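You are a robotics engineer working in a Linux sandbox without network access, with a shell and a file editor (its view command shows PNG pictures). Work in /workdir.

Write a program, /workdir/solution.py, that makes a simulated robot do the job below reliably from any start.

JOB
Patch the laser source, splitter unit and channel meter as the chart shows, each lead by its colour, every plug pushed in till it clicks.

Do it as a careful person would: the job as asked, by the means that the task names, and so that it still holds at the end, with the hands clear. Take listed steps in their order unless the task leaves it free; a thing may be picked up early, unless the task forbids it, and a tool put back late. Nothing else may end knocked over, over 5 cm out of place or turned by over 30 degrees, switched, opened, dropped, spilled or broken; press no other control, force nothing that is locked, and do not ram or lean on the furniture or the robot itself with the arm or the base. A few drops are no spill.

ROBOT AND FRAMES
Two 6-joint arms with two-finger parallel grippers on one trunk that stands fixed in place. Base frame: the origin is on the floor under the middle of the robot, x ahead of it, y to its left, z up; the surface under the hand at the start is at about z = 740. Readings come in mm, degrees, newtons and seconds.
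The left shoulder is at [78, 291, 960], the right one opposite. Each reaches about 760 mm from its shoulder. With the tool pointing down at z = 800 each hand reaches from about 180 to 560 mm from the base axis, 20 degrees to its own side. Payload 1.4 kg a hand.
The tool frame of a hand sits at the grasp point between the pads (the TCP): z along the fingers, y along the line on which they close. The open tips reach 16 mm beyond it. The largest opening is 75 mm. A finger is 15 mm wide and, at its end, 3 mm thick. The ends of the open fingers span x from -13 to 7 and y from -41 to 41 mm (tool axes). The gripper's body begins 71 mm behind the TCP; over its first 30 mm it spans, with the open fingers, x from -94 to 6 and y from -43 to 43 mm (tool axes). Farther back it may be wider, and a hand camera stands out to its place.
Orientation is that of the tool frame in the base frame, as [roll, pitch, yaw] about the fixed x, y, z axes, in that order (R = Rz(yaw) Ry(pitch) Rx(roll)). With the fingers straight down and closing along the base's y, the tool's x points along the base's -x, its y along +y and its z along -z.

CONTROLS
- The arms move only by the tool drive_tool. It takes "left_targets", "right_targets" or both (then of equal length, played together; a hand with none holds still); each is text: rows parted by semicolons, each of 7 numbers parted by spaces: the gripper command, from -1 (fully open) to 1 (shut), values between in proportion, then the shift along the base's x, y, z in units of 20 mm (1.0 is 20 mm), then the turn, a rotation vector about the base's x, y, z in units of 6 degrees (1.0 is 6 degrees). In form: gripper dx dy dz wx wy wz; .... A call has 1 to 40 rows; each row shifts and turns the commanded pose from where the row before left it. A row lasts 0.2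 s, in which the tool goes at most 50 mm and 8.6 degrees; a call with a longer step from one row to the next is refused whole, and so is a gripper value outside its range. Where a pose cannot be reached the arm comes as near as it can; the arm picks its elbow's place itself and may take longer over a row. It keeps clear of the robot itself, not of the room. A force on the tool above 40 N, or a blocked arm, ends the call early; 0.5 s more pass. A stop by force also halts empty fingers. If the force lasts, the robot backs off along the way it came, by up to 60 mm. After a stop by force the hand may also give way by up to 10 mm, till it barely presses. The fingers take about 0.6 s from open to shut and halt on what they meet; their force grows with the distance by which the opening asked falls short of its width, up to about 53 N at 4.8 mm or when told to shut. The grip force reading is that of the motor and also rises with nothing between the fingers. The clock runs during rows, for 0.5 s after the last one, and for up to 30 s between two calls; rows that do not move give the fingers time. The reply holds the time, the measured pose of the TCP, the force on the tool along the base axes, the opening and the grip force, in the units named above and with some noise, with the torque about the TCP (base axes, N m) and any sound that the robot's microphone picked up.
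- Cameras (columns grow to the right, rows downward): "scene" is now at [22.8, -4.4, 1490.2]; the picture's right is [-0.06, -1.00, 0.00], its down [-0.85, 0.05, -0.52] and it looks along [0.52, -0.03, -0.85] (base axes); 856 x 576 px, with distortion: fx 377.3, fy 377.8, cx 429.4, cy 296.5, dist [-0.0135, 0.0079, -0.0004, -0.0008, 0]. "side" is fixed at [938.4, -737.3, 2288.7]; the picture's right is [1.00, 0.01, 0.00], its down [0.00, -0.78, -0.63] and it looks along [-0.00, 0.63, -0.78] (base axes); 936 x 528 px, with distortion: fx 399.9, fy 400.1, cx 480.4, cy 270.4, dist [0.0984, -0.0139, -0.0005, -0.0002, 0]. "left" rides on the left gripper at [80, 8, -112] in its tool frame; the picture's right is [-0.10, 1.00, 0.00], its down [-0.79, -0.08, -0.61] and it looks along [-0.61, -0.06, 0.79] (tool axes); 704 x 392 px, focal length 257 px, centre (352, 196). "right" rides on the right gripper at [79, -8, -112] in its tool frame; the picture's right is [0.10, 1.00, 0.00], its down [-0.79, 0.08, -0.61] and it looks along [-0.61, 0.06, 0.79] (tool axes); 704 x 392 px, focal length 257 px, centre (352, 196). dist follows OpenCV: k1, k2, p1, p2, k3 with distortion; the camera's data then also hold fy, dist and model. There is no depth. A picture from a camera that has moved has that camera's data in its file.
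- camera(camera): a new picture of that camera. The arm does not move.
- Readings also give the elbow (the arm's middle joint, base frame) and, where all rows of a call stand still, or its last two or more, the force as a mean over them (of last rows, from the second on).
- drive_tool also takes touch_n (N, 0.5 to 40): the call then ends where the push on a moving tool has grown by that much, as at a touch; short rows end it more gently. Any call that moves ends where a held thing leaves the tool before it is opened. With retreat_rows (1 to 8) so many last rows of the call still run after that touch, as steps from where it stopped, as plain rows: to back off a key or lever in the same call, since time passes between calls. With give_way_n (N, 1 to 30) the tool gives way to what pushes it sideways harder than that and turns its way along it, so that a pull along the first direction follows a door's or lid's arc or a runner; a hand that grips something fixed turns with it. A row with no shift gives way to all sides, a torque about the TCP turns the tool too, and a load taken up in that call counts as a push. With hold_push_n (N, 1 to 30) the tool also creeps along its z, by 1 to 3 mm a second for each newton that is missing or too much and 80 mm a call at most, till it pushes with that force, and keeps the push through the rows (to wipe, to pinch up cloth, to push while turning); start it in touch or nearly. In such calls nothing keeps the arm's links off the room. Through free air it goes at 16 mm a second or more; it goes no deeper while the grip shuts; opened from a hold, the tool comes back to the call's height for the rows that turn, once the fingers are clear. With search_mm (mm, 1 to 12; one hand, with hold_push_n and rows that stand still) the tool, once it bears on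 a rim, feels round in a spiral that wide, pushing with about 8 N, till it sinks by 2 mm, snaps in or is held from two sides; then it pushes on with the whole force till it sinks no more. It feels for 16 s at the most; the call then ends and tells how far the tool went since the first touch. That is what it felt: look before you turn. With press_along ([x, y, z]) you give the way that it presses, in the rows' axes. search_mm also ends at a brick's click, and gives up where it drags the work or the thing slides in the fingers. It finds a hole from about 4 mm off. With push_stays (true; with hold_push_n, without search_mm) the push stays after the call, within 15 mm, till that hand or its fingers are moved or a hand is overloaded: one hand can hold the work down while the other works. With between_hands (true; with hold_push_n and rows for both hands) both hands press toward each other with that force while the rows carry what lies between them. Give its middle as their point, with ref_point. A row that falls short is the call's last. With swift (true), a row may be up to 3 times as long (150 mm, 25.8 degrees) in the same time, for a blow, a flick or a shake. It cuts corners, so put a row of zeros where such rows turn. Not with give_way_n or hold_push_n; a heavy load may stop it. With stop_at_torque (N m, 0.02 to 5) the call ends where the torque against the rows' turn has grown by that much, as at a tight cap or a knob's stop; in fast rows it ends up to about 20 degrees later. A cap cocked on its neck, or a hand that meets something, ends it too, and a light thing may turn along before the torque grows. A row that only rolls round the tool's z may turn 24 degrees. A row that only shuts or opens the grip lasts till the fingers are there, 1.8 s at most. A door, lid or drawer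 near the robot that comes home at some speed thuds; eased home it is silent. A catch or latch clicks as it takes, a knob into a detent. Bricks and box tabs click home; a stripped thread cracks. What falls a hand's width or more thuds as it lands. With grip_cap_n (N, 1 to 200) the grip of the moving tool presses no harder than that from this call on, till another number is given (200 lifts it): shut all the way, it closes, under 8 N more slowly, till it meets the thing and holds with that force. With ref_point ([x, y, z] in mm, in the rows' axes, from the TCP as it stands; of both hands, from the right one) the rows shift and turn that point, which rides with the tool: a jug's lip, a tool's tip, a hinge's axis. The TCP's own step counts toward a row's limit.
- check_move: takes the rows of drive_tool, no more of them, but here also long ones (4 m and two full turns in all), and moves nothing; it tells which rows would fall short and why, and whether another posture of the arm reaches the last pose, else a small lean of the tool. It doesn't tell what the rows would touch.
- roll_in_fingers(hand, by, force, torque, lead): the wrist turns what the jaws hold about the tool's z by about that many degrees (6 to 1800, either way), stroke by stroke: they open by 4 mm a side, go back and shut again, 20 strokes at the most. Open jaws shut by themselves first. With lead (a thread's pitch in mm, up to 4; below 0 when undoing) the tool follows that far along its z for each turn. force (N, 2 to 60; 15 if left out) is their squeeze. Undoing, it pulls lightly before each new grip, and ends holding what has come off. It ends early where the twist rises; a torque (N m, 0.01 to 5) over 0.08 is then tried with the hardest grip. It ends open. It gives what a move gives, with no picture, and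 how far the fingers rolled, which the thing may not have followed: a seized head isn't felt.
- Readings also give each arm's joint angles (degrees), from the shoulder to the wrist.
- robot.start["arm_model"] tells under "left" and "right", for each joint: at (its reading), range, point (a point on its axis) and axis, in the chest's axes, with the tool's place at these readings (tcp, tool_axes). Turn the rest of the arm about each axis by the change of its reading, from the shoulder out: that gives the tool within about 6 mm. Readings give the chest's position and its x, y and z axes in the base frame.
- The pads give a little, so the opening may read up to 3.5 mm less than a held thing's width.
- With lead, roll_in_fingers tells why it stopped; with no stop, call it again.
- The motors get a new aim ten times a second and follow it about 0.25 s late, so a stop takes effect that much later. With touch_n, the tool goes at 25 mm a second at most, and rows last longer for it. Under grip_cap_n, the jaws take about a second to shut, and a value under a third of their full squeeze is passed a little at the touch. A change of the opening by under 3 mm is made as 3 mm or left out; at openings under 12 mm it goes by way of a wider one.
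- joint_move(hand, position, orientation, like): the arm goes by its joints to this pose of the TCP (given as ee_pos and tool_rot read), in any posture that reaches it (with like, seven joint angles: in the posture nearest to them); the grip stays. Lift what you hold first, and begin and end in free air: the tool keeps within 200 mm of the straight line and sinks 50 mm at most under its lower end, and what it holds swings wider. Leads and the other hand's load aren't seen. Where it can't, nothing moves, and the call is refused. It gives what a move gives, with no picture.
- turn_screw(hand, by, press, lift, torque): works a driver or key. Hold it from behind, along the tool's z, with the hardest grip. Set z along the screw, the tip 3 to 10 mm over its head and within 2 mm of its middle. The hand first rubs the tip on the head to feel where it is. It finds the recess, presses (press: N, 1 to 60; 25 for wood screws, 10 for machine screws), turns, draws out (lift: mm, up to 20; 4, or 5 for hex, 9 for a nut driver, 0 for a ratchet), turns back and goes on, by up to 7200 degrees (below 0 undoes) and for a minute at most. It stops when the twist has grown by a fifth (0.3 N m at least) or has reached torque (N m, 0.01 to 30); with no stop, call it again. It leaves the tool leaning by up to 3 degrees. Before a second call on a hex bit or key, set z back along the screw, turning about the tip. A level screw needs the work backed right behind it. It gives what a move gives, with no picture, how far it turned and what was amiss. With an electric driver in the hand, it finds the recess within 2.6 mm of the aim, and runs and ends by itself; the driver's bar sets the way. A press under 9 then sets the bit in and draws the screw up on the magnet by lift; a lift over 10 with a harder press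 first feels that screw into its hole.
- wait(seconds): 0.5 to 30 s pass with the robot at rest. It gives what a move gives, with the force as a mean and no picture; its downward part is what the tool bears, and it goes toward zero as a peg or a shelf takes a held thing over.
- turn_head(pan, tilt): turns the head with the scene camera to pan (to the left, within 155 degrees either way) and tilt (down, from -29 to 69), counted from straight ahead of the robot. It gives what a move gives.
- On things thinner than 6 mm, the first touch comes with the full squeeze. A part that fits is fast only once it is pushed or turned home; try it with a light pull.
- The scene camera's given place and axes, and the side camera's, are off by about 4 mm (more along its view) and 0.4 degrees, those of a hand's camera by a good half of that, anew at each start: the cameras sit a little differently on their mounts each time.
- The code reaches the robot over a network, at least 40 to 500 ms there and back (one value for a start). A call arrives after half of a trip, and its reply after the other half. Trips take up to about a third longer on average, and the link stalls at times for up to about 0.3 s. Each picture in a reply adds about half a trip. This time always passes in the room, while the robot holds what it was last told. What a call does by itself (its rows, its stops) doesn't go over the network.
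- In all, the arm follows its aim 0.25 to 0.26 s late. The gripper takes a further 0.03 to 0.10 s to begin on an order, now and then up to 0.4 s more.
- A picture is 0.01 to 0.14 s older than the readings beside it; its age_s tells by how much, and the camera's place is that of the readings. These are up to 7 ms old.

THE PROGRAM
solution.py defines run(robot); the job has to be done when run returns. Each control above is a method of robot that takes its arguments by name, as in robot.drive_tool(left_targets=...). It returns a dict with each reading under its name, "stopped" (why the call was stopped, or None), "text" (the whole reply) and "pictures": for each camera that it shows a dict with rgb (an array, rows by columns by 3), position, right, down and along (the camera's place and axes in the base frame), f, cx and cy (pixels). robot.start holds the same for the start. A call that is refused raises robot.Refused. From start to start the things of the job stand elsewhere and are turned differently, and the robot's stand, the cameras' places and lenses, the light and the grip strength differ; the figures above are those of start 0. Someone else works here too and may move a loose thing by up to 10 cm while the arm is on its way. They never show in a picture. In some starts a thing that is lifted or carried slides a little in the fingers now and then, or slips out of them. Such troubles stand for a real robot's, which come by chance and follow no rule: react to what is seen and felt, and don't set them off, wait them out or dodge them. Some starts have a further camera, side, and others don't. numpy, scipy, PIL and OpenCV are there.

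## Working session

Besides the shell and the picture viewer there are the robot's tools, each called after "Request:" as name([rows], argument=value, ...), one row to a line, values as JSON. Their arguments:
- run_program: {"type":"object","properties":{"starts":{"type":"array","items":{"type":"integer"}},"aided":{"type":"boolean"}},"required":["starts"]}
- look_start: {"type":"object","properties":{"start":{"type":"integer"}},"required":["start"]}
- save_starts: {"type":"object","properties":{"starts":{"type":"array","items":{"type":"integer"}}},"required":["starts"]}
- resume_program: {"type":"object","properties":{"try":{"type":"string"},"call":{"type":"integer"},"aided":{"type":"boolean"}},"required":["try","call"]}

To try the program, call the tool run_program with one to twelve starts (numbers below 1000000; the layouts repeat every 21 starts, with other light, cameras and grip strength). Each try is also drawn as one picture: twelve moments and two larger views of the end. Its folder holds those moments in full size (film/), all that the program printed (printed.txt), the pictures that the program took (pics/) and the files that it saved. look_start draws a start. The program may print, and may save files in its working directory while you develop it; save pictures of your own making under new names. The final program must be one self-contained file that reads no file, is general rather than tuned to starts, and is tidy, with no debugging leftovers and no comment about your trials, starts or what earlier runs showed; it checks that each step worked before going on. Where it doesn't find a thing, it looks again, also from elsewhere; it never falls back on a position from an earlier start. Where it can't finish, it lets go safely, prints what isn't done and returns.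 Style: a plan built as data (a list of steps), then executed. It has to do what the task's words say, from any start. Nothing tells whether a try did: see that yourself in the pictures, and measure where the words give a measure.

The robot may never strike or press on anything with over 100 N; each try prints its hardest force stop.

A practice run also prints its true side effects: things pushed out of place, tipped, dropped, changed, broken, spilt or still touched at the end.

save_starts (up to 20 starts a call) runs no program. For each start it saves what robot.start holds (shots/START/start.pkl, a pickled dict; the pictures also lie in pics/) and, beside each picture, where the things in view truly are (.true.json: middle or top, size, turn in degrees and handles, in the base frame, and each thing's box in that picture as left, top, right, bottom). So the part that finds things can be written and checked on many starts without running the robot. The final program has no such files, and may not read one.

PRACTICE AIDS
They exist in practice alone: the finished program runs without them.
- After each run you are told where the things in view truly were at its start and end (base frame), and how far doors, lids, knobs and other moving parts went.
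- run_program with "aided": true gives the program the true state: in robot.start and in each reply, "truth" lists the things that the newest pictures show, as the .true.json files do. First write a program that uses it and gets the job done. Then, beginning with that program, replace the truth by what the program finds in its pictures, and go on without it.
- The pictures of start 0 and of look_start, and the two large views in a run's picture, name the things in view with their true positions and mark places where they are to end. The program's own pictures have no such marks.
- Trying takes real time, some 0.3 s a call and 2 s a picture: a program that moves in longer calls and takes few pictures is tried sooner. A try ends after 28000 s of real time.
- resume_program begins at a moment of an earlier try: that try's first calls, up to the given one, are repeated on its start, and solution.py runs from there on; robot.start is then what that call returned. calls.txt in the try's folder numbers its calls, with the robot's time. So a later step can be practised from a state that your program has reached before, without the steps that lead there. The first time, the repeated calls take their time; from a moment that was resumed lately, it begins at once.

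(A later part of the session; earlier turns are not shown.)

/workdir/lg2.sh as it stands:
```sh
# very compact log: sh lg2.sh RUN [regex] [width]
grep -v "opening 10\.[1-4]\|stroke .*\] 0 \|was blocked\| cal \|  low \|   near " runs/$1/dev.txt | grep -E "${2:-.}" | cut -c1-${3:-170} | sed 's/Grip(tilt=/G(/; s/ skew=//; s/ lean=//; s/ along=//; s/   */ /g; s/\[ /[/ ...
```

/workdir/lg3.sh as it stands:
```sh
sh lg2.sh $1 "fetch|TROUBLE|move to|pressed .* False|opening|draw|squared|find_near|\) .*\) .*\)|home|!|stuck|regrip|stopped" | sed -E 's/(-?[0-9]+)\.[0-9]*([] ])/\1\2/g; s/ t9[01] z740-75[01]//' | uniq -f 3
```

```bash
cd /workdir; sed -i 's/|stopped"/|stopped|tow"/' lg3.sh; sh lg3.sh 032_start10; echo; sh lg3.sh 032_start7
```

```text
[43 p 20 57] A(-73,-269) 3(-72,320) C(33,-440) 1(-17,66) D(-21,-180) 2(3,227) OUT(-147,128) IN(-194,-262) 4(-215,100) B(-138,-405)
[45 p 21 64] fetch orange A [-74 -268 4] -96 left G(35,0,0,-22.5) 0 T(386 -167 745 y-96)
[54 p 23 75] tow [-240 -320 90] other [2 226 4] -> [-56 68 4]
[56 p 23 80] towed T(442 110 745 y63 t93 z739-752)
[106 p 39 142] fetch green 3 [-70 321 4] 112 left G(35,-12,0,-22.5) 1 T(394 370 745 y112)
[116 p 41 154] tow [-180 380 90] other [-21 -179 4] -> [-55 -31 6]
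[118 p 41 158] towed T(403 52 746 y-69 t87 z739-753)
[205 p 66 273] fetch blue C [35 -441 4] -84 right G(35,24,0,-22.5) 2 T(487 -339 745 y-84)
[217 p 69 286] squared 0 [4 1 -0 0 0 -3] T(488 -340 745 y-65)
[218 p 69 288] tow [-180 -540 90] other [-16 65 4] -> [-55 -128 2]
[220 p 69 294] towed T(393 -51 747 y81 t84 z739-755)
[249 p 77 342] find_near [36] 0 26.65
[249 p 77 342] fetch blue 1 [-63 -91 4] 90 right G(20,0,0,-14) 12 T(392 -45 747 y-91 t90 z740-754)
[257 p 79 358] opening 12.7
[258 p 79 359] TROUBLE 1 the grip on the blue plug is 12 mm wide
[263 p 80 366] fetch blue 1 [-64 -91 4] 91 right G(20,0,0,-14) 20 T(393 -45 746 y-113 t89 z740-753)
[272 p 82 376] opening 9.0
[272 p 82 376] move to [-96 -42 4] 90 0.0
[284 p 83 390] fetch blue 1 [-95 -43 4] 90 right G(35,0,0,-22.5) 0 T(361 4 746 y29)
[293 p 85 401] opening 9.0
[293 p 85 401] move to [-96 -26 4] 90 -55.0
[296 p 85 406] TROUBLE 1 the right arm stopped: right hand out of reach, approached as far as the arm can: row 1 (row 1: the arm would meet the robot's body; short by 
[296 p 85 406] move to [-96 -10 4] 90 -55.0
[300 p 85 410] TROUBLE2 1 the right arm stopped: right hand out of reach, approached as far as the arm can: row 2 (row 2: the arm would meet the robot's body; short by
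[308 p 87 430] fetch blue 1 [-84 -20 4] 81 left G(20,180,0,-41.0) 3 T(368 31 746 y109)
[316 p 89 440] opening 5.9
[316 p 89 440] move to [-93 -10 4] 82 -0.0
[328 p 90 461] fetch blue 1 [-91 -8 4] 80 right G(35,0,0,-22.5) 0 T(360 39 746 y86)
[337 p 92 472] opening 9.0
[337 p 92 472] move to [-92 5 4] 80 -55.0
[341 p 92 478] TROUBLE 1 the right arm stopped: right hand out of reach, approached as far as the arm can: row 1 (row 1: the arm would meet the robot's body; short by 
[341 p 92 478] move to [-92 21 4] 79 -55.0
[345 p 92 482] TROUBLE2 1 the right arm stopped: right hand out of reach, approached as far as the arm can: row 1 (row 1: the arm would meet the robot's body; short by
[352 p 94 497] fetch blue 1 [-89 13 4] 78 right G(35,0,0,-22.5) 0 T(361 62 746 y57)
[361 p 96 508] opening 9.0
[361 p 96 508] move to [-92 21 4] 78 -55.0
[365 p 96 514] TROUBLE 1 the right arm stopped: right hand out of reach, approached as far as the arm can: row 2 (row 2: the arm would meet the robot's body; short by 
[365 p 96 514] move to [-92 21 4] 78 -55.0
[369 p 96 518] TROUBLE2 1 the right arm stopped: right hand out of reach, approached as far as the arm can: row 1 (row 1: the arm would meet the robot's body; short by
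[375 p 97 534] fetch green D [-77 -170 5] -91 left G(5,0,10,-22.5) 7 T(380 -64 747 y-103 t93 z739-755)
[384 p 99 543] TROUBLE D the fingers do not come down beside the green plug
[390 p100 558] fetch green D [-74 -164 4] -88 right G(5,180,0,-41.0) 11 T(381 -64 747 y-100 t93 z739-755)
[400 p102 571] opening 5.9
[400 p102 571] draw back
[401 p102 573] move to [-56 -200 4] -42 -0.0
[412 p103 592] fetch green D [-63 -205 4] -65 right G(35,0,0,-22.5) 0 T(380 -106 748 y28 t84 z739-756)
[422 p105 604] opening 9.0
[422 p105 604] move to [-74 -235 4] -61 55.0
[426 p105 610] TROUBLE D the right arm stopped: right hand out of reach, approached as far as the arm can: row 3 (row 3: the arm would meet the robot's body; short by 
[426 p105 610] move to [-74 -235 4] -61 55.0
[430 p105 615] TROUBLE2 D the right arm stopped: right hand out of reach, approached as far as the arm can: row 3 (row 3: the arm would meet the robot's body; short by
[437 p107 628] fetch green D [-75 -225 4] -66 right G(35,0,0,-22.5) 0 T(369 -124 746 y24 t87 z739-753)
[453 p110 647] opening 9.0
[453 p110 647] move to [-52 -185 4] 9 55.0
[455 p110 652] TROUBLE D the right arm stopped: stopped in row 9 (right hand): the force on the tool passed its limit at 43 N (the readings are from after the stop); t
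[455 p110 652] move to [-52 -205 4] -4 55.0
[457 p110 655] TROUBLE2 D the right arm stopped: stopped in row 6 (right hand): the force on the tool passed its limit at 49 N (the readings are from after the stop); 
[464 p112 666] fetch green D [-67 -206 5] -49 right G(35,0,0,-22.5) 0 T(370 -111 748 y-38 t87 z739-756)
[481 p115 685] opening 9.0
[481 p115 685] move to [-71 -201 4] -48 55.0
[484 p115 690] TROUBLE D the right arm stopped: right hand out of reach, approached as far as the arm can: row 1 (row 1: the arm would meet the robot's body; short by 
[484 p115 690] move to [-71 -201 4] -50 55.0
[488 p115 694] TROUBLE2 D the right arm stopped: right hand out of reach, approached as far as the arm can: row 2 (row 2: the arm would meet the robot's body; short by
[495 p117 708] fetch green D [-73 -193 4] -57 right G(35,0,0,-22.5) 0 T(367 -95 748 y-40 t86 z739-757)
[513 p120 728] opening 9.0
[513 p120 728] move to [-73 -203 4] -56 55.0
[515 p120 730] TROUBLE D the right arm stopped: stopped in row 3 (right hand): the force on the tool passed its limit at 40 N (the readings are from after the stop); t
[515 p120 730] move to [-73 -203 4] -56 55.0
[519 p120 736] TROUBLE2 D the right arm stopped: right hand out of reach, approached as far as the arm can: row 3 (row 3: the arm would meet the robot's body; short by
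[525 p121 754] find_near [] 0 1.0
[535 p125 772] fetch orange 2 [6 -57 4] 34 left G(5,180,0,-41.0) 12 T(440 3 745 y34)
[539 p126 785] find_near [] 0 1.74
[549 p130 803] fetch orange 2 [6 -57 4] 34 left G(5,180,0,-41.0) 13 T(440 3 745 y34)
[555 p131 817] TROUBLE 2 the orange plug is not under the fingers
[560 p132 828] fetch orange 2 [6 -57 4] 34 left G(20,-20,0,-41.0) 18 T(440 3 745 y34)
[569 p134 837] TROUBLE 2 the fingers do not come down beside the orange plug
[574 p135 848] find_near [] 0 2.53
[584 p139 866] fetch orange 2 [6 -57 4] 33 left G(5,180,0,-41.0) 24 T(440 3 745 y33)
[588 p140 879] find_near [] 0 2.28
[599 p144 904] find_near [] 0 1.55
[610 p148 930] find_near [] 0 1.32
[621 p152 956] find_near [] 0 2.81
[621 p152 956] TROUBLE 2 the orange plug is not where it was seen
[633 p156 982] find_near [] 0 2.56
[644 p160 1008] find_near [] 0 2.13
[654 p164 1026] fetch orange 2 [6 -57 4] 33 left G(5,180,0,-41.0) 25 T(440 3 745 y33)
[660 p165 1041] TROUBLE 2 the orange plug is not under the fingers
[665 p166 1051] fetch orange 2 [6 -57 4] 33 left G(20,-20,0,-41.0) 31 T(440 3 745 y33)
[674 p168 1061] TROUBLE 2 the fingers do not come down beside the orange plug
[679 p169 1072] find_near [] 0 2.88
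[690 p173 1097] find_near [] 0 2.01
[700 p177 1116] fetch orange 2 [6 -57 4] 33 left G(5,180,0,-41.0) 37 T(440 3 745 y33)
[706 p178 1130] TROUBLE 2 the orange plug is not under the fingers
[711 p179 1143] fetch yellow OUT [-146 128 4] 82 left G(30,-12,0,-22.5) 1 T(305 176 745 y82)
[750 p188 1205] find_near [] 0 0.0
[757 p191 1220] fetch yellow IN [-202 -252 4] -98 left G(35,0,0,-22.5) 0 T(260 -150 745 y-97)
[798 p200 1286] fetch red 4 [-208 80 4] 127 right G(35,0,0,-22.5) 0 T(264 134 745 y128 t89 z740-751)
[841 p211 1347] fetch red B [-139 -395 4] -80 right G(35,0,0,-22.5) 0 T(312 -293 745 y-80)
[890 p223 1425] D(-73,-194) 1(-79,18) 2(6,-57)
[892 p224 1428] fetch green D [-72 -192 4] -59 right G(35,0,0,-22.5) 0 T(369 -94 748 y-21 t84 z739-757)
[908 p227 1447] opening 9.0
[908 p227 1447] draw back
[909 p227 1448] move to [-53 -333 4] -79 55.0
[920 p228 1467] find_near [] 0 13.39
[920 p228 1467] fetch green D [-55 -320 5] -70 right G(35,0,0,-22.5) 0 T(391 -219 749 y-64 t84 z739-760)
[930 p230 1479] opening 13.9
[931 p230 1481] TROUBLE D the grip on the green plug is 13 mm wide
[936 p231 1492] fetch green D [-55 -317 5] -70 right G(20,180,0,-41.0) 2 T(392 -218 749 y-61 t83 z739-760)
[945 p233 1502] opening 5.3
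[945 p233 1502] move to [-50 -332 4] -70 -0.0
[956 p234 1520] fetch green D [-46 -329 5] -67 right G(35,0,0,-22.5) 0 T(399 -229 750 y-51 t82 z738-761)
[966 p236 1532] opening 13.0
[967 p236 1533] TROUBLE D the grip on the green plug is 13 mm wide
[972 p237 1545] fetch green D [-46 -327 5] -66 right G(20,180,0,-41.0) 2 T(398 -228 750 y-51 t82 z738-761)
[981 p239 1555] opening 5.6
[981 p239 1555] move to [-49 -332 4] -65 -0.0
[992 p240 1573] fetch green D [-49 -329 5] -68 right G(35,0,0,-22.5) 0 T(396 -230 750 y-52 t82 z738-761)
[1001 p242 1583] opening 13.0
[1002 p242 1585] TROUBLE D the grip on the green plug is 13 mm wide
[1007 p243 1597] fetch blue 1 [-78 21 4] 89 right G(20,0,0,-22.5) 4 T(377 70 745 y89)
[1016 p245 1608] move to [-134 38 4] 88 0.0
[1028 p246 1622] fetch blue 1 [-131 41 4] 96 right G(20,0,0,-41.0) 3 T(327 90 745 y96)
[1038 p248 1633] opening 5.9
[1038 p248 1633] draw back
[1039 p248 1635] move to [-110 37 4] 95 0.0
[1050 p249 1648] fetch blue 1 [-109 39 4] 91 right G(35,0,0,-22.5) 0 T(347 87 745 y91 t89 z740-750)
[1088 p259 1704] TROUBLE3 patch no hand can take the orange plug where it lies
[1103 p262 1732] home 8 missing ['2', 'D'] cpu 68.65

[45 p 21 58] 3(-122,309) A(-26,-397) 2(7,112) OUT(-46,256) IN(-162,-227) D(-25,-190) C(-106,-181) 1(-180,202) B(-225,-290) 4(-219,221)
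[47 p 22 64] fetch green 3 [-122 311 4] 102 left G(35,0,0,-22.5) 0 T(389 357 745 y101)
[56 p 24 75] tow [-200 320 90] other [-25 -190 4] -> [-54 -84 5]
[58 p 24 79] towed T(451 1 745 y-71)
[87 p 31 131] fetch orange A [-25 -398 4] -93 right G(35,12,0,-22.5) 1 T(481 -295 745 y-94)
[96 p 33 142] tow [-220 -480 90] other [6 112 4] -> [-55 -82 5]
[98 p 33 147] towed T(477 -30 745 y62)
[209 p 70 262] find_near [38] 0 0.0
[209 p 70 262] fetch orange 2 [-16 -81 4] 63 right G(5,0,-10,-41.0) 7 T(476 -31 746 y-27)
[217 p 72 272] opening 8.8
[218 p 72 274] TROUBLE 2 the grip on the orange plug is 8 mm wide
[223 p 73 281] fetch orange 2 [-20 -80 4] 74 left G(5,180,10,-22.5) 9 T(477 -32 745 y-106 t91 z739-751)
[227 p 74 291] fetch orange 2 [-24 -83 5] 74 left G(5,180,24,-22.5) 11 T(477 -32 745 y-106 t91 z739-751)
[234 p 76 299] TROUBLE 2 the fingers do not come down beside the orange plug
[239 p 77 306] fetch orange 2 [-21 -81 5] 74 left G(5,180,24,-14) 15 T(479 -32 745 y-107)
[254 p 80 323] opening 0.0
[255 p 80 325] TROUBLE 2 the grip on the orange plug is 0 mm wide
[261 p 81 340] find_near [] 0 9.08
[261 p 81 340] fetch orange 2 [-11 -85 5] 70 right G(15,0,-10,-22.5) 12 T(487 -35 745 y-110)
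[272 p 83 353] move to [-71 -62 4] 49 -10.0
[284 p 84 367] fetch orange 2 [-67 -58 5] 51 right G(35,0,0,-22.5) 0 T(422 -4 745 y-128 t89 z740-751)
[323 p 94 421] fetch yellow OUT [-43 266 5] 79 left G(35,0,0,-22.5) 0 T(456 315 745 y79)
[366 p105 488] fetch yellow IN [-162 -216 5] -99 left G(35,0,0,-22.5) 0 T(348 -115 745 y-99 t92 z739-751)
[406 p115 549] fetch green D [-37 -100 4] -63 left G(20,0,0,-14) 1 T(457 3 746 y-107)
[416 p117 560] opening 8.9
[416 p117 560] move to [-61 -123 4] -60 0.0
[424 p117 569] TROUBLE D the left hand does not feel the bench
[424 p117 569] move to [-61 -123 4] -60 0.0
[432 p117 577] TROUBLE2 D the left hand does not feel the bench
[440 p119 592] fetch green D [-53 -115 4] -61 right G(35,0,0,-22.5) 0 T(439 -16 746 y-151 t91 z740-752)
[456 p122 610] opening 8.8
[456 p122 610] move to [-48 -139 4] -61 0.0
[469 p123 625] fetch green D [-54 -128 4] -61 right G(35,0,0,-22.5) 0 T(438 -30 746 y-176)
[485 p126 643] opening 9.0
[485 p126 643] move to [-48 -139 4] -60 55.0
[496 p127 659] fetch green D [-42 -128 4] -55 right G(35,0,0,-22.5) 0 T(448 -30 746 y-145)
[520 p131 685] opening 9.1
[520 p131 685] move to [-46 -138 4] -55 55.0
[531 p132 700] fetch green D [-46 -127 4] -54 right G(35,0,0,-22.5) 0 T(443 -30 746 y-144)
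[549 p135 720] opening 9.0
[549 p135 720] move to [-46 -138 4] -53 55.0
[560 p136 736] fetch green D [-43 -127 4] -52 right G(35,0,0,-22.5) 0 T(445 -31 746 y-150)
[582 p140 760] opening 8.8
[582 p140 760] move to [-45 -138 4] -52 0.0
[595 p141 778] fetch blue C [-107 -180 4] -86 right G(25,12,0,-22.5) 3 T(396 -80 745 y-86)
[598 p142 785] fetch blue C [-107 -182 4] -86 right G(20,20,0,-41.0) 4 T(396 -80 745 y-86)
[606 p144 795] opening 4.9
[606 p144 795] draw back
[607 p144 797] move to [-83 -136 4] -45 0.0
[617 p145 808] fetch blue C [-81 -140 4] -47 right G(35,0,0,-22.5) 0 T(407 -46 745 y-47)
[663 p156 878] find_near [] 0 0.0
[670 p159 890] fetch blue 1 [-172 195 4] 101 left G(30,-12,0,-22.5) 1 T(338 243 745 y101)
[713 p170 954] fetch red B [-229 -290 4] -91 left G(40,0,0,-22.5) 0 T(280 -188 745 y-91)
[753 p179 1010] fetch red 4 [-220 205 5] 94 left G(25,0,0,-22.5) 0 T(286 254 745 y94)
[842 p205 1119] fetch green D [-51 -132 4] -54 right G(35,12,0,-22.5) 1 T(437 -35 746 y-175)
[852 p207 1130] opening 9.0
[852 p207 1130] move to [-56 -136 4] -42 55.0
[863 p208 1146] fetch green D [-48 -131 4] -45 right G(35,0,0,-22.5) 0 T(437 -37 746 y-161)
[878 p211 1163] opening 9.0
[878 p211 1163] move to [-57 -136 4] -45 55.0
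[889 p212 1179] fetch green D [-57 -129 4] -48 right G(35,0,0,-22.5) 0 T(430 -34 746 y-138)
[903 p215 1194] opening 8.8
[903 p215 1194] move to [-58 -137 4] -48 55.0
[914 p216 1210] fetch green D [-59 -130 4] -49 right G(35,0,0,-22.5) 0 T(428 -34 746 y-149)
[935 p220 1232] opening 9.0
[935 p220 1232] move to [-58 -137 4] -48 55.0
[946 p221 1249] fetch green D [-56 -128 4] -49 right G(35,0,0,-22.5) 0 T(430 -32 746 y-142)
[969 p225 1273] opening 9.0
[969 p225 1273] move to [-71 -153 4] -49 55.0
[980 p226 1289] fetch green D [-68 -144 4] -52 right G(35,0,0,-22.5) 0 T(420 -48 746 y168)
[994 p229 1305] opening 8.9
[994 p229 1305] move to [-72 -154 4] -52 55.0
[1015 p232 1343] home 9 missing ['D'] cpu 39.78
```

```bash
cd /workdir && ls && wc -l src/*.py
```

```text
__pycache__
build.sh
core.py
dev.py
devlog.py
devrun.py
devtail.txt
ed.py
errfit.py
exp_common.py
final.sh
lab.py
lg.sh
lg2.sh
lg3.sh
meas.py
mont.py
off.py
org_raw.pkl
ortho.py
pics
runs
sfm.py
sfm2.py
shots
solution.py
src
start0
t_ba.py
t_bent.py
t_cal.py
t_depth.py
t_dims.py
t_ext.py
t_f2.py
t_fing.py
t_hand.py
t_hold.py
t_hue.py
t_ih.py
t_lay.py
t_lean.py
t_org.py
t_plan.py
t_pnp.py
t_pnp2.py
t_pnp3.py
t_reach.py
t_reach2.py
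t_reach3.py
t_replay.py
t_v.py
t_z.py
v
  211 src/a_geometry.py
  273 src/b_panel.py
  179 src/bb_plug.py
  232 src/c_hand.py
  161 src/d_bench.py
  136 src/e_grip.py
  235 src/f_work.py
  403 src/g_job.py
 1830 total
```

```bash
cd /workdir && cat src/a_geometry.py src/c_hand.py
```

```text
"""Patch the laser source, splitter unit and channel meter as the chart shows.

All work is done in the panel frame: its origin lies on the bench under the mouth of
splitter port 2, x points into the units, y to the left and z up (mm). The arms' readings
are off by millimetres and degrees, so each arm first learns its own errors from pictures
of the ports, and goes on learning from every later picture of them.
"""
import copy
from collections import Counter, namedtuple
from contextlib import suppress
from itertools import product

import cv2
import numpy as np
from scipy.spatial.transform import Rotation

HANDS = ("left", "right")

# The units: the ports along their row, and where the faces lie.
PORTS = {"OUT": 160.0, "IN": 76.0, "1": 38.0, "2": 0.0, "3": -38.0, "4": -76.0,
         "A": -146.0, "B": -184.0, "C": -222.0, "D": -260.0}
PORT_Z = 41.5
MOUTH = (10.8, 9.4)
FRONT_X = 14.2
TOP_Z = 77.5
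LABEL_Z = 62.0
EX, EY, EZ = np.eye(3)
PANEL_GUESS = np.array([500.0, 0.0, 740.0])
# Straight edges: a point, the way along, the way across, and whether it gets brighter across.
EDGES = ([((FRONT_X, y, 73.45), EY, EZ, 1) for y in (57, 19, -19, -57, -165, -203, -241)]
         + [((FRONT_X, y, 6.9), EY, EZ, 1) for y in (76, 57, 19, -19, -57, -76)]
         + [((210.0, y, TOP_Z), EY, EX, 1) for y in (-140, -170, -200)])


class Trouble(Exception):
    """A step did not work; the message says what was seen or felt."""


class Hopeless(Trouble):
    """Trying the step again at once would change nothing."""


# ---------------------------------------------------------------- poses

def turn(axis, degrees):
    return Rotation.from_euler(axis, degrees, degrees=True).as_matrix()


def pose(position=(0, 0, 0), rotation=np.eye(3)):
    matrix = np.eye(4)
    matrix[:3, :3], matrix[:3, 3] = rotation, position
    return matrix


def poses(steps):
    """Poses from rows of a shift (mm) and a rotation vector (degrees)."""
    steps = np.asarray(steps, float)
    flat = steps.reshape(-1, 6)
    out = np.tile(np.eye(4), (len(flat), 1, 1))
    out[:, :3, :3] = Rotation.from_rotvec(flat[:, 3:], degrees=True).as_matrix()
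    out[:, :3, 3] = flat[:, :3]
    return out.reshape(steps.shape[:-1] + (4, 4))


def gap(start, end):
    """The shift and the rotation vector from one pose to another, in the outer axes."""
    rotation = end[..., :3, :3] @ np.swapaxes(start[..., :3, :3], -1, -2)
    vector = Rotation.from_matrix(rotation.reshape(-1, 3, 3)).as_rotvec(degrees=True)
    shift = end[..., :3, 3] - start[..., :3, 3]
    return np.concatenate([shift, vector.reshape(shift.shape)], -1)


def moved(start, step):
    """The pose after a shift and a turn about its own origin, in the outer axes."""
    out = poses(step)
    out[..., :3, 3] += start[:3, 3]
    out[..., :3, :3] = out[..., :3, :3] @ start[:3, :3]
    return out


def place(frame, points):
    return np.asarray(points, float) @ frame[:3, :3].T + frame[:3, 3]


def tool_axes(yaw, tilt):
    """Fingers down, then leant by tilt toward the heading yaw, with the camera behind them."""
    return turn("z", yaw) @ turn("y", -tilt) @ np.diag([-1.0, 1.0, -1.0])


def wrapped(degrees):
    return (degrees + 180.0) % 360.0 - 180.0


class Chain:
    """The joints of one arm as its readings have them."""
    JOINTS = [0, 1, 3, 4, 5, 6]
    MARGINS = np.array([[6, 6, 40, 6, 6, 6], [6] * 6])  # the readings are poor with a nearly straight elbow

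    def __init__(self, start, hand):
        model = start["arm_model"][hand]
        chest = pose(start["chest position"], np.transpose(start["chest axes"]))
        self.at = np.array(model["at"])[self.JOINTS]
        self.low, self.high = np.array(model["range"])[self.JOINTS].T
        self.points = place(chest, np.array(model["point"])[self.JOINTS])
        axes = np.array(model["axis"])[self.JOINTS] @ chest[:3, :3].T
        self.axes = axes / np.linalg.norm(axes, axis=1, keepdims=True)
        self.cross = np.array([np.cross(np.eye(3), axis) for axis in self.axes])
        rotation = Rotation.from_matrix(np.transpose(model["tool_axes"])).as_matrix()
        self.tool = chest @ pose(model["tcp"], rotation)

    def forward(self, joints):
        angle = np.radians(joints - self.at)[..., None, None]
        rotation = np.eye(3) + np.sin(angle) * self.cross + (1 - np.cos(angle)) * (self.cross @ self.cross)
        links = np.zeros(rotation.shape[:-2] + (4, 4))
        links[..., :3, :3], links[..., 3, 3] = rotation, 1.0
        links[..., :3, 3] = self.points - (rotation @ self.points[..., None])[..., 0]
        out = self.tool
        for joint in range(5, -1, -1):
            out = links[..., joint, :, :] @ out
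        return out

    def jacobian(self, joints):
        """How the tool shifts and turns for a degree of each joint (6 x 6)."""
        tools = self.forward(joints + np.vstack([np.zeros(6), 0.01 * np.eye(6)]))
        return gap(tools[0], tools[1:]).T / 0.01

    def inverse(self, target, guess, margins=MARGINS):
        """The joints, clear of their stops, that bring the tool nearest to the target, and by how much it misses."""
        joints, weight = np.array(guess, float), np.array([1, 1, 1, 3, 3, 3.0])
        low, high = self.low + margins[0], self.high - margins[1]
        for _ in range(25):
            miss = gap(self.forward(joints), target) * weight
            slope = self.jacobian(joints) * weight[:, None]
            pull = slope.T @ miss
            slope[:, ((joints <= low) & (pull < 0)) | ((joints >= high) & (pull > 0))] = 0
            step = np.linalg.solve(slope.T @ slope + 0.02 * np.eye(6), slope.T @ miss)
            if np.abs(step).max() < 0.001:
                break
            joints = np.clip(joints + step / max(1.0, np.abs(step).max() / 25), low, high)
        return joints, np.abs(miss).max()


# ---------------------------------------------------------------- pictures

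class View:
    """A hand camera's picture with the camera's pose in the panel frame."""

    def __init__(self, picture, camera, joints=None):
        self.rgb = np.asarray(picture["rgb"], np.float32)
        self.grey = cv2.cvtColor(self.rgb, cv2.COLOR_RGB2GRAY)
        self.focal = picture["f"]
        self.centre = np.array([picture["cx"], picture["cy"]]) - 0.5
        self.camera, self.joints = camera, joints
        self.tool = self.tints = self.hidden = None
        self.placed = False

    def without_pixels(self):
        bare = copy.copy(self)
        bare.rgb = bare.grey = bare.tints = bare.hidden = None
        return bare

    def project(self, points, camera=None):
        camera = self.camera if camera is None else camera
        local = (np.asarray(points, float) - camera[..., None, :3, 3]) @ camera[..., :3, :3]
        return local[..., :2] / np.maximum(local[..., 2:], 1.0) * self.focal + self.centre

    def pixel(self, point):
        return self.project([point])[0]

    def rays(self, pixels):
        flat = (np.asarray(pixels, float) - self.centre) / self.focal
        return np.concatenate([flat, np.ones_like(flat[..., :1])], -1) @ self.camera[:3, :3].T

    def at_height(self, pixels, height):
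        rays = self.rays(pixels)
        return self.camera[:3, 3] + rays * (height - self.camera[2, 3]) / np.minimum(rays[..., 2:], -1e-3)

    def holds(self, pixels, margin=2):
        size = np.array(self.grey.shape[::-1])
        return np.all((pixels >= margin) & (pixels <= size - 1 - margin), axis=-1)

    def shows(self, pixels):
        """Which of these pixels lie in the picture and are not hidden by the hand itself."""
        held = self.holds(pixels)
        columns, rows = np.moveaxis(np.round(pixels).astype(int) * held[..., None], -1, 0)
        return held & ~self.hidden[rows, columns]

    def sample(self, image, pixels):
        pixels = pixels.astype(np.float32)
        return cv2.remap(image, pixels[..., 0], pixels[..., 1], cv2.INTER_CUBIC)

    def flatten(self, image, middle, right, down, size, step):
        """A flat piece of the world as seen straight on, and the pixels that it came from."""
        columns, rows = ((np.arange(n) - (n - 1) / 2) * step for n in size)
        points = np.asarray(middle, float) + columns[None, :, None] * right + rows[:, None, None] * down
        pixels = self.project(points)
        return self.sample(image, pixels), pixels


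def picture_pose(picture):
    axes = np.transpose([picture[name] for name in ("right", "down", "along")])
    return pose(picture["position"], Rotation.from_matrix(axes).as_matrix())


def vertex(before, peak, after):
    """Where the top of a parabola through three neighbouring values lies."""
    return 0.5 * (before - after) / min(before - 2 * peak + after, -1e-9)


def port_point(name):
    return np.array([0.0, PORTS[name], PORT_Z])


# ---------------------------------------------------------------- a hand

FINGERTIP = np.array([4.6, 39.4, 15.0])
OPEN = 75.0
SHUT = 0.0
STIFFNESS = np.radians([80.0, 80.0, 80.0, 10.0, 10.0, 10.0])  # N m for a degree of each joint
UNITS = [[(FRONT_X, -285, -50), (212, 200, TOP_Z)]] + [[(0, y - 12, -50), (20, y + 12, PORT_Z + 8)] for y in PORTS.values()]


def corners(xs, ys, zs):
    return np.array([(x, y, z) for x in xs for y in ys for z in zs], float)


def finger_parts(gape):
    """The two fingers and the rack that carries them, as convex parts in the tool frame."""
    finger = np.vstack([corners((-11, 6), (gape / 2, gape / 2 + 3), (16,)),
                        corners((-42, 6), (gape / 2, gape / 2 + 27), (-55,))])
    return [finger, finger * [1, -1, 1], corners((-100, 6), (-45, 45), (-55, -82))]


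def hand_points(gape):
    """Points all over the hand, its wrist and its camera, in the tool frame."""
    parts = finger_parts(gape) + [corners((-74, -16), (-29, 29), (-82, -200)),
                                  corners((-85, -5), (-40, 40), (-200, -260)),
                                  corners((-16, 72), (-12, 12), (-119, -128)),
                                  corners((72, 100), (-30, 30), (-105, -135))]
    shares = np.array(list(product(np.linspace(0, 1, 13), repeat=3)))
    shares = shares[((shares == 0) | (shares == 1)).any(1)]
    weights = np.array([np.prod(np.where(corner, shares, 1 - shares), axis=1) for corner in product((0, 1), repeat=3)])
    return np.vstack([weights.T @ part for part in parts])


def fingertip_pixel(view, light, point):
    """Where the dark tip of a finger ends in a picture with a pale ground."""
    column, row = np.round(view.pixel(point)).astype(int)
    window = light[row - 14:row + 20, column - 16:column + 17]
    dark, pale = np.percentile(window[-6:], 20), np.median(window[:4])
    cover = np.clip((0.85 * pale + 0.15 * dark - window) / max(0.7 * (pale - dark), 1.0), 0, 1)
    count, parts = cv2.connectedComponents((cover > 0.5).astype(np.uint8))
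    if count < 2 or pale < dark + 30 or not parts[-3:].any():
        return None
    finger = parts == 1 + np.argmax(np.bincount(parts[-3:].ravel())[1:])
    cover *= cv2.dilate(finger.astype(np.uint8), np.ones((3, 3)))
    rows = np.arange(len(cover))
    end = np.interp(10, np.cumsum(cover.sum(1)), rows + 0.5)
    widths = (np.clip(end - rows + 1.5, 0, 1)[:, None] * cover).sum(0)
    return np.array([column - 16 + widths @ np.arange(len(widths)) / widths.sum(), row - 14 + end])


class Link:
    """The robot, with its newest readings and the clicks heard so far."""

    def __init__(self, robot):
        self.robot = robot
        self.readings = dict(robot.start)
        self.clicks = 0

    def call(self, control, **arguments):
        try:
            reply = getattr(self.robot, control)(**arguments)
        except self.robot.Refused as refusal:
            raise Trouble(f"{control} was refused ({refusal})") from refusal
        self.readings.update(reply)
        self.clicks += any(line.startswith("heard") and ("snap" in line or "click" in line)
                           for line in reply.get("text", "").splitlines())
        return reply


class Hand:
    """One arm with its gripper and camera. Poses are true ones, in the panel frame."""

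    def __init__(self, link, name, panel):
        self.link, self.name, self.panel = link, name, panel
        self.side = 1 if name == "left" else -1
        self.chain = Chain(link.robot.start, name)
        self.mount = np.linalg.inv(self.read_pose()) @ picture_pose(link.robot.start["pictures"][name])
        self.calibration = Calibration(self.chain, self.mount, PANEL_GUESS)
        self.aim = self.joints()
        self.trim = np.eye(4)
        self.gape = OPEN
        self.white = None

    def read(self, what):
        return self.link.readings[f"{self.name}_{what}"]

    def read_pose(self):
        return pose(self.read("ee_pos"), turn("xyz", self.read("tool_rot")))

    def joints(self):
        return self.chain.inverse(self.read_pose(), np.array(self.read("joint angles"))[Chain.JOINTS], (0, 0))[0]

    def tool(self):
        """The tool's pose by the readings, trimmed by the last picture taken near here."""
        return self.trim @ self.calibration.tool(self.joints())

    def look(self, loaded=False):
        """A new picture, placed by the panel's marks where it shows enough of them."""
        picture = self.link.call("camera", camera=self.name)["pictures"][self.name]
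        joints = self.joints()
        camera, covariance = self.calibration.expect(joints)
        view = View(picture, camera, joints)
        sightings = self.panel.locate(view, covariance * (16 if loaded else 1)) if self.calibration.views else None
        view.placed = sightings is not None
        if view.placed and not loaded:
            self.calibration.learn(view, sightings)
            self.trim = view.camera @ np.linalg.inv(self.calibration.camera(joints)[0])
        elif not view.placed:
            view.camera = self.trim @ camera
        view.tool = view.camera @ np.linalg.inv(self.calibration.seat())
        if self.white is not None:
            view.tints = tints(view.rgb, self.white)
        parts = [place(view.tool, part) for part in finger_parts(self.read("opening"))]
        view.hidden = cv2.dilate(draw_parts(view, parts, view.grey.shape), np.ones((9, 9))) > 0
        return view

    def solve(self, tool):
        """The joints' readings for a true pose, or None if it is out of reach."""
        way = tool[:3, 3] - self.calibration.shoulder_place()
        swing = -self.side * np.degrees(np.arctan2(way[1], way[0]))
        roll = wrapped(swing + self.side * np.degrees(np.arctan2(-tool[0, 1], tool[1, 1])))
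        guess = np.clip([swing, 30, 100, 45, 90, roll], self.chain.low, self.chain.high)
        joints, miss = self.calibration.joints_for(tool, guess)
        return joints if miss < 1 else None

    def drive(self, route, speed=30.0, rest=0):
        """Command these joints one after another, at so many mm a row, then stand still for some rows."""
        track = [self.aim]
        for joints in route:
            tools = self.chain.forward(np.linspace(track[-1], joints, 7))
            shift, swing = np.linalg.norm(gap(tools[:-1], tools[1:]).reshape(6, 2, 3), axis=2).max(0)
            count = int(6 * max(shift / speed, swing / 7.0)) + 1
            track += list(np.linspace(track[-1], joints, count + 1)[1:])
        track += track[-1:] * rest
        tools = self.chain.forward(np.array(track))
        steps = gap(tools[:-1], tools[1:]) / [20, 20, 20, 6, 6, 6]
        for first in range(0, len(steps), 40):
            rows = ";".join(" ".join(f"{value:.4f}" for value in (1 - 2 * self.gape / OPEN, *step))
                            for step in steps[first:first + 40])
            reply = self.link.call("drive_tool", **{f"{self.name}_targets": rows})
            self.aim = track[min(first + 40, len(steps))]
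            short = [f"{key}: {text}" for key, text in reply.items() if "out of reach" in key]
            if reply["stopped"] or short:
                self.aim = self.joints()
                raise Trouble(f"the {self.name} arm stopped: {reply['stopped'] or short[0]}")

    def straight(self, start, end, speed):
        """Joints from start to end that keep the TCP on a straight line."""
        first, last = self.chain.forward(np.array([start, end]))[:, :3, 3]
        count = int(np.linalg.norm(last - first) / (0.9 * speed)) + 1
        route = np.linspace(start, end, count + 1)[1:]
        spots = np.linspace(first, last, count + 1)[1:]
        return [self.chain.inverse(pose(spot, self.chain.forward(joints)[:3, :3]), joints)[0]
                for joints, spot in zip(route, spots)]

    def go(self, *tools, speed=35.0):
        """Along straight lines through these poses."""
        route = [self.aim]
        for tool in tools:
            joints = self.solve(tool)
            if joints is None:
                raise Trouble(f"the {self.name} hand cannot reach a pose on its way")
            route += self.straight(route[-1], joints, speed)
        self.trim = np.eye(4)
        self.drive(route[1:], speed)

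    def rise(self, height, speed=25.0):
        """Straight up to this height, or as near to that as the arm gets."""
        tool = self.chain.forward(self.aim)
        tool[2, 3] += max(height - self.tool()[2, 3], 0)
        try:
            if self.tool()[2, 3] < height - 5:
                self.drive(self.straight(self.aim, self.chain.inverse(tool, self.aim)[0], speed), speed)
        except Trouble:
            if self.tool()[2, 3] < min(height - 15, TOP_Z + 15) or self.gape == SHUT and self.read("opening") < 2:
                raise

    def joint_step(self, step):
        """The change of the joints that shifts and turns the tool by this small step."""
        return np.linalg.solve(self.calibration.jacobian(self.joints()), step)

    def nudge(self, step, speed=3.0):
        self.drive([self.aim + self.joint_step(step)], speed)

    def settle(self, tool, tolerance=1.0):
        """Work off what the joints' friction leaves between the tool and this pose."""
        for _ in range(4):
            step = gap(self.tool(), tool)
            if np.abs(step).max() < tolerance:
                break
            self.nudge(0.7 * step, speed=6.0)

    def lag(self):
        """How far the tool stands above the place that it was told."""
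        return np.diff(self.chain.forward(np.array([self.aim, self.joints()]))[:, 2, 3])[0]

    def touch_down(self, distance):
        """Sink till something under the hand bears it lightly, which should be after this distance."""
        free = self.lag()
        for step in (distance + 3, 3, 3, 3, 3):
            self.nudge([0, 0, -step, 0, 0, 0], speed=4.0)
            if self.lag() > free + 3:
                return
        raise Trouble(f"the {self.name} hand does not feel the bench")

    def bent(self, joints, force, point):
        """These joints, overdriven by as much as they give when the hand presses with this force at this point."""
        load = np.concatenate([np.degrees(force), np.cross(point - self.calibration.tool(joints)[:3, 3], force)])
        return joints + self.calibration.jacobian(joints).T @ load / 1000 / STIFFNESS

    def set_gape(self, gape):
        self.gape = gape
        self.drive([], rest=4)

    def park(self):
        """Up, then back to the arm's own side."""
        self.rise(150)
        home = pose((230, self.side * 390, 990), tool_axes(0, 0))
        joints = self.chain.inverse(home, [-25, 0, 100, 80, 90, -25])[0]
        if np.abs(joints - self.aim).max() > 2:
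            self.trim = np.eye(4)
            self.drive(self.straight(self.aim, joints, 40.0), 40.0)

    def pose_to_see(self, camera, target, row=90):
        """The tool's pose that puts the camera here and the target on this row of its picture."""
        way = np.subtract(target, camera)
        seat = self.calibration.seat()
        ray = seat[:3, :3] @ [0, (row - 196) / 257, 1]
        tilt = np.degrees(np.arctan2(np.hypot(*way[:2]), -way[2]) - np.arctan2(-ray[0], ray[2]))
        axes = tool_axes(np.degrees(np.arctan2(way[1], way[0])), tilt)
        return pose(camera - axes @ seat[:3, 3], axes)
```

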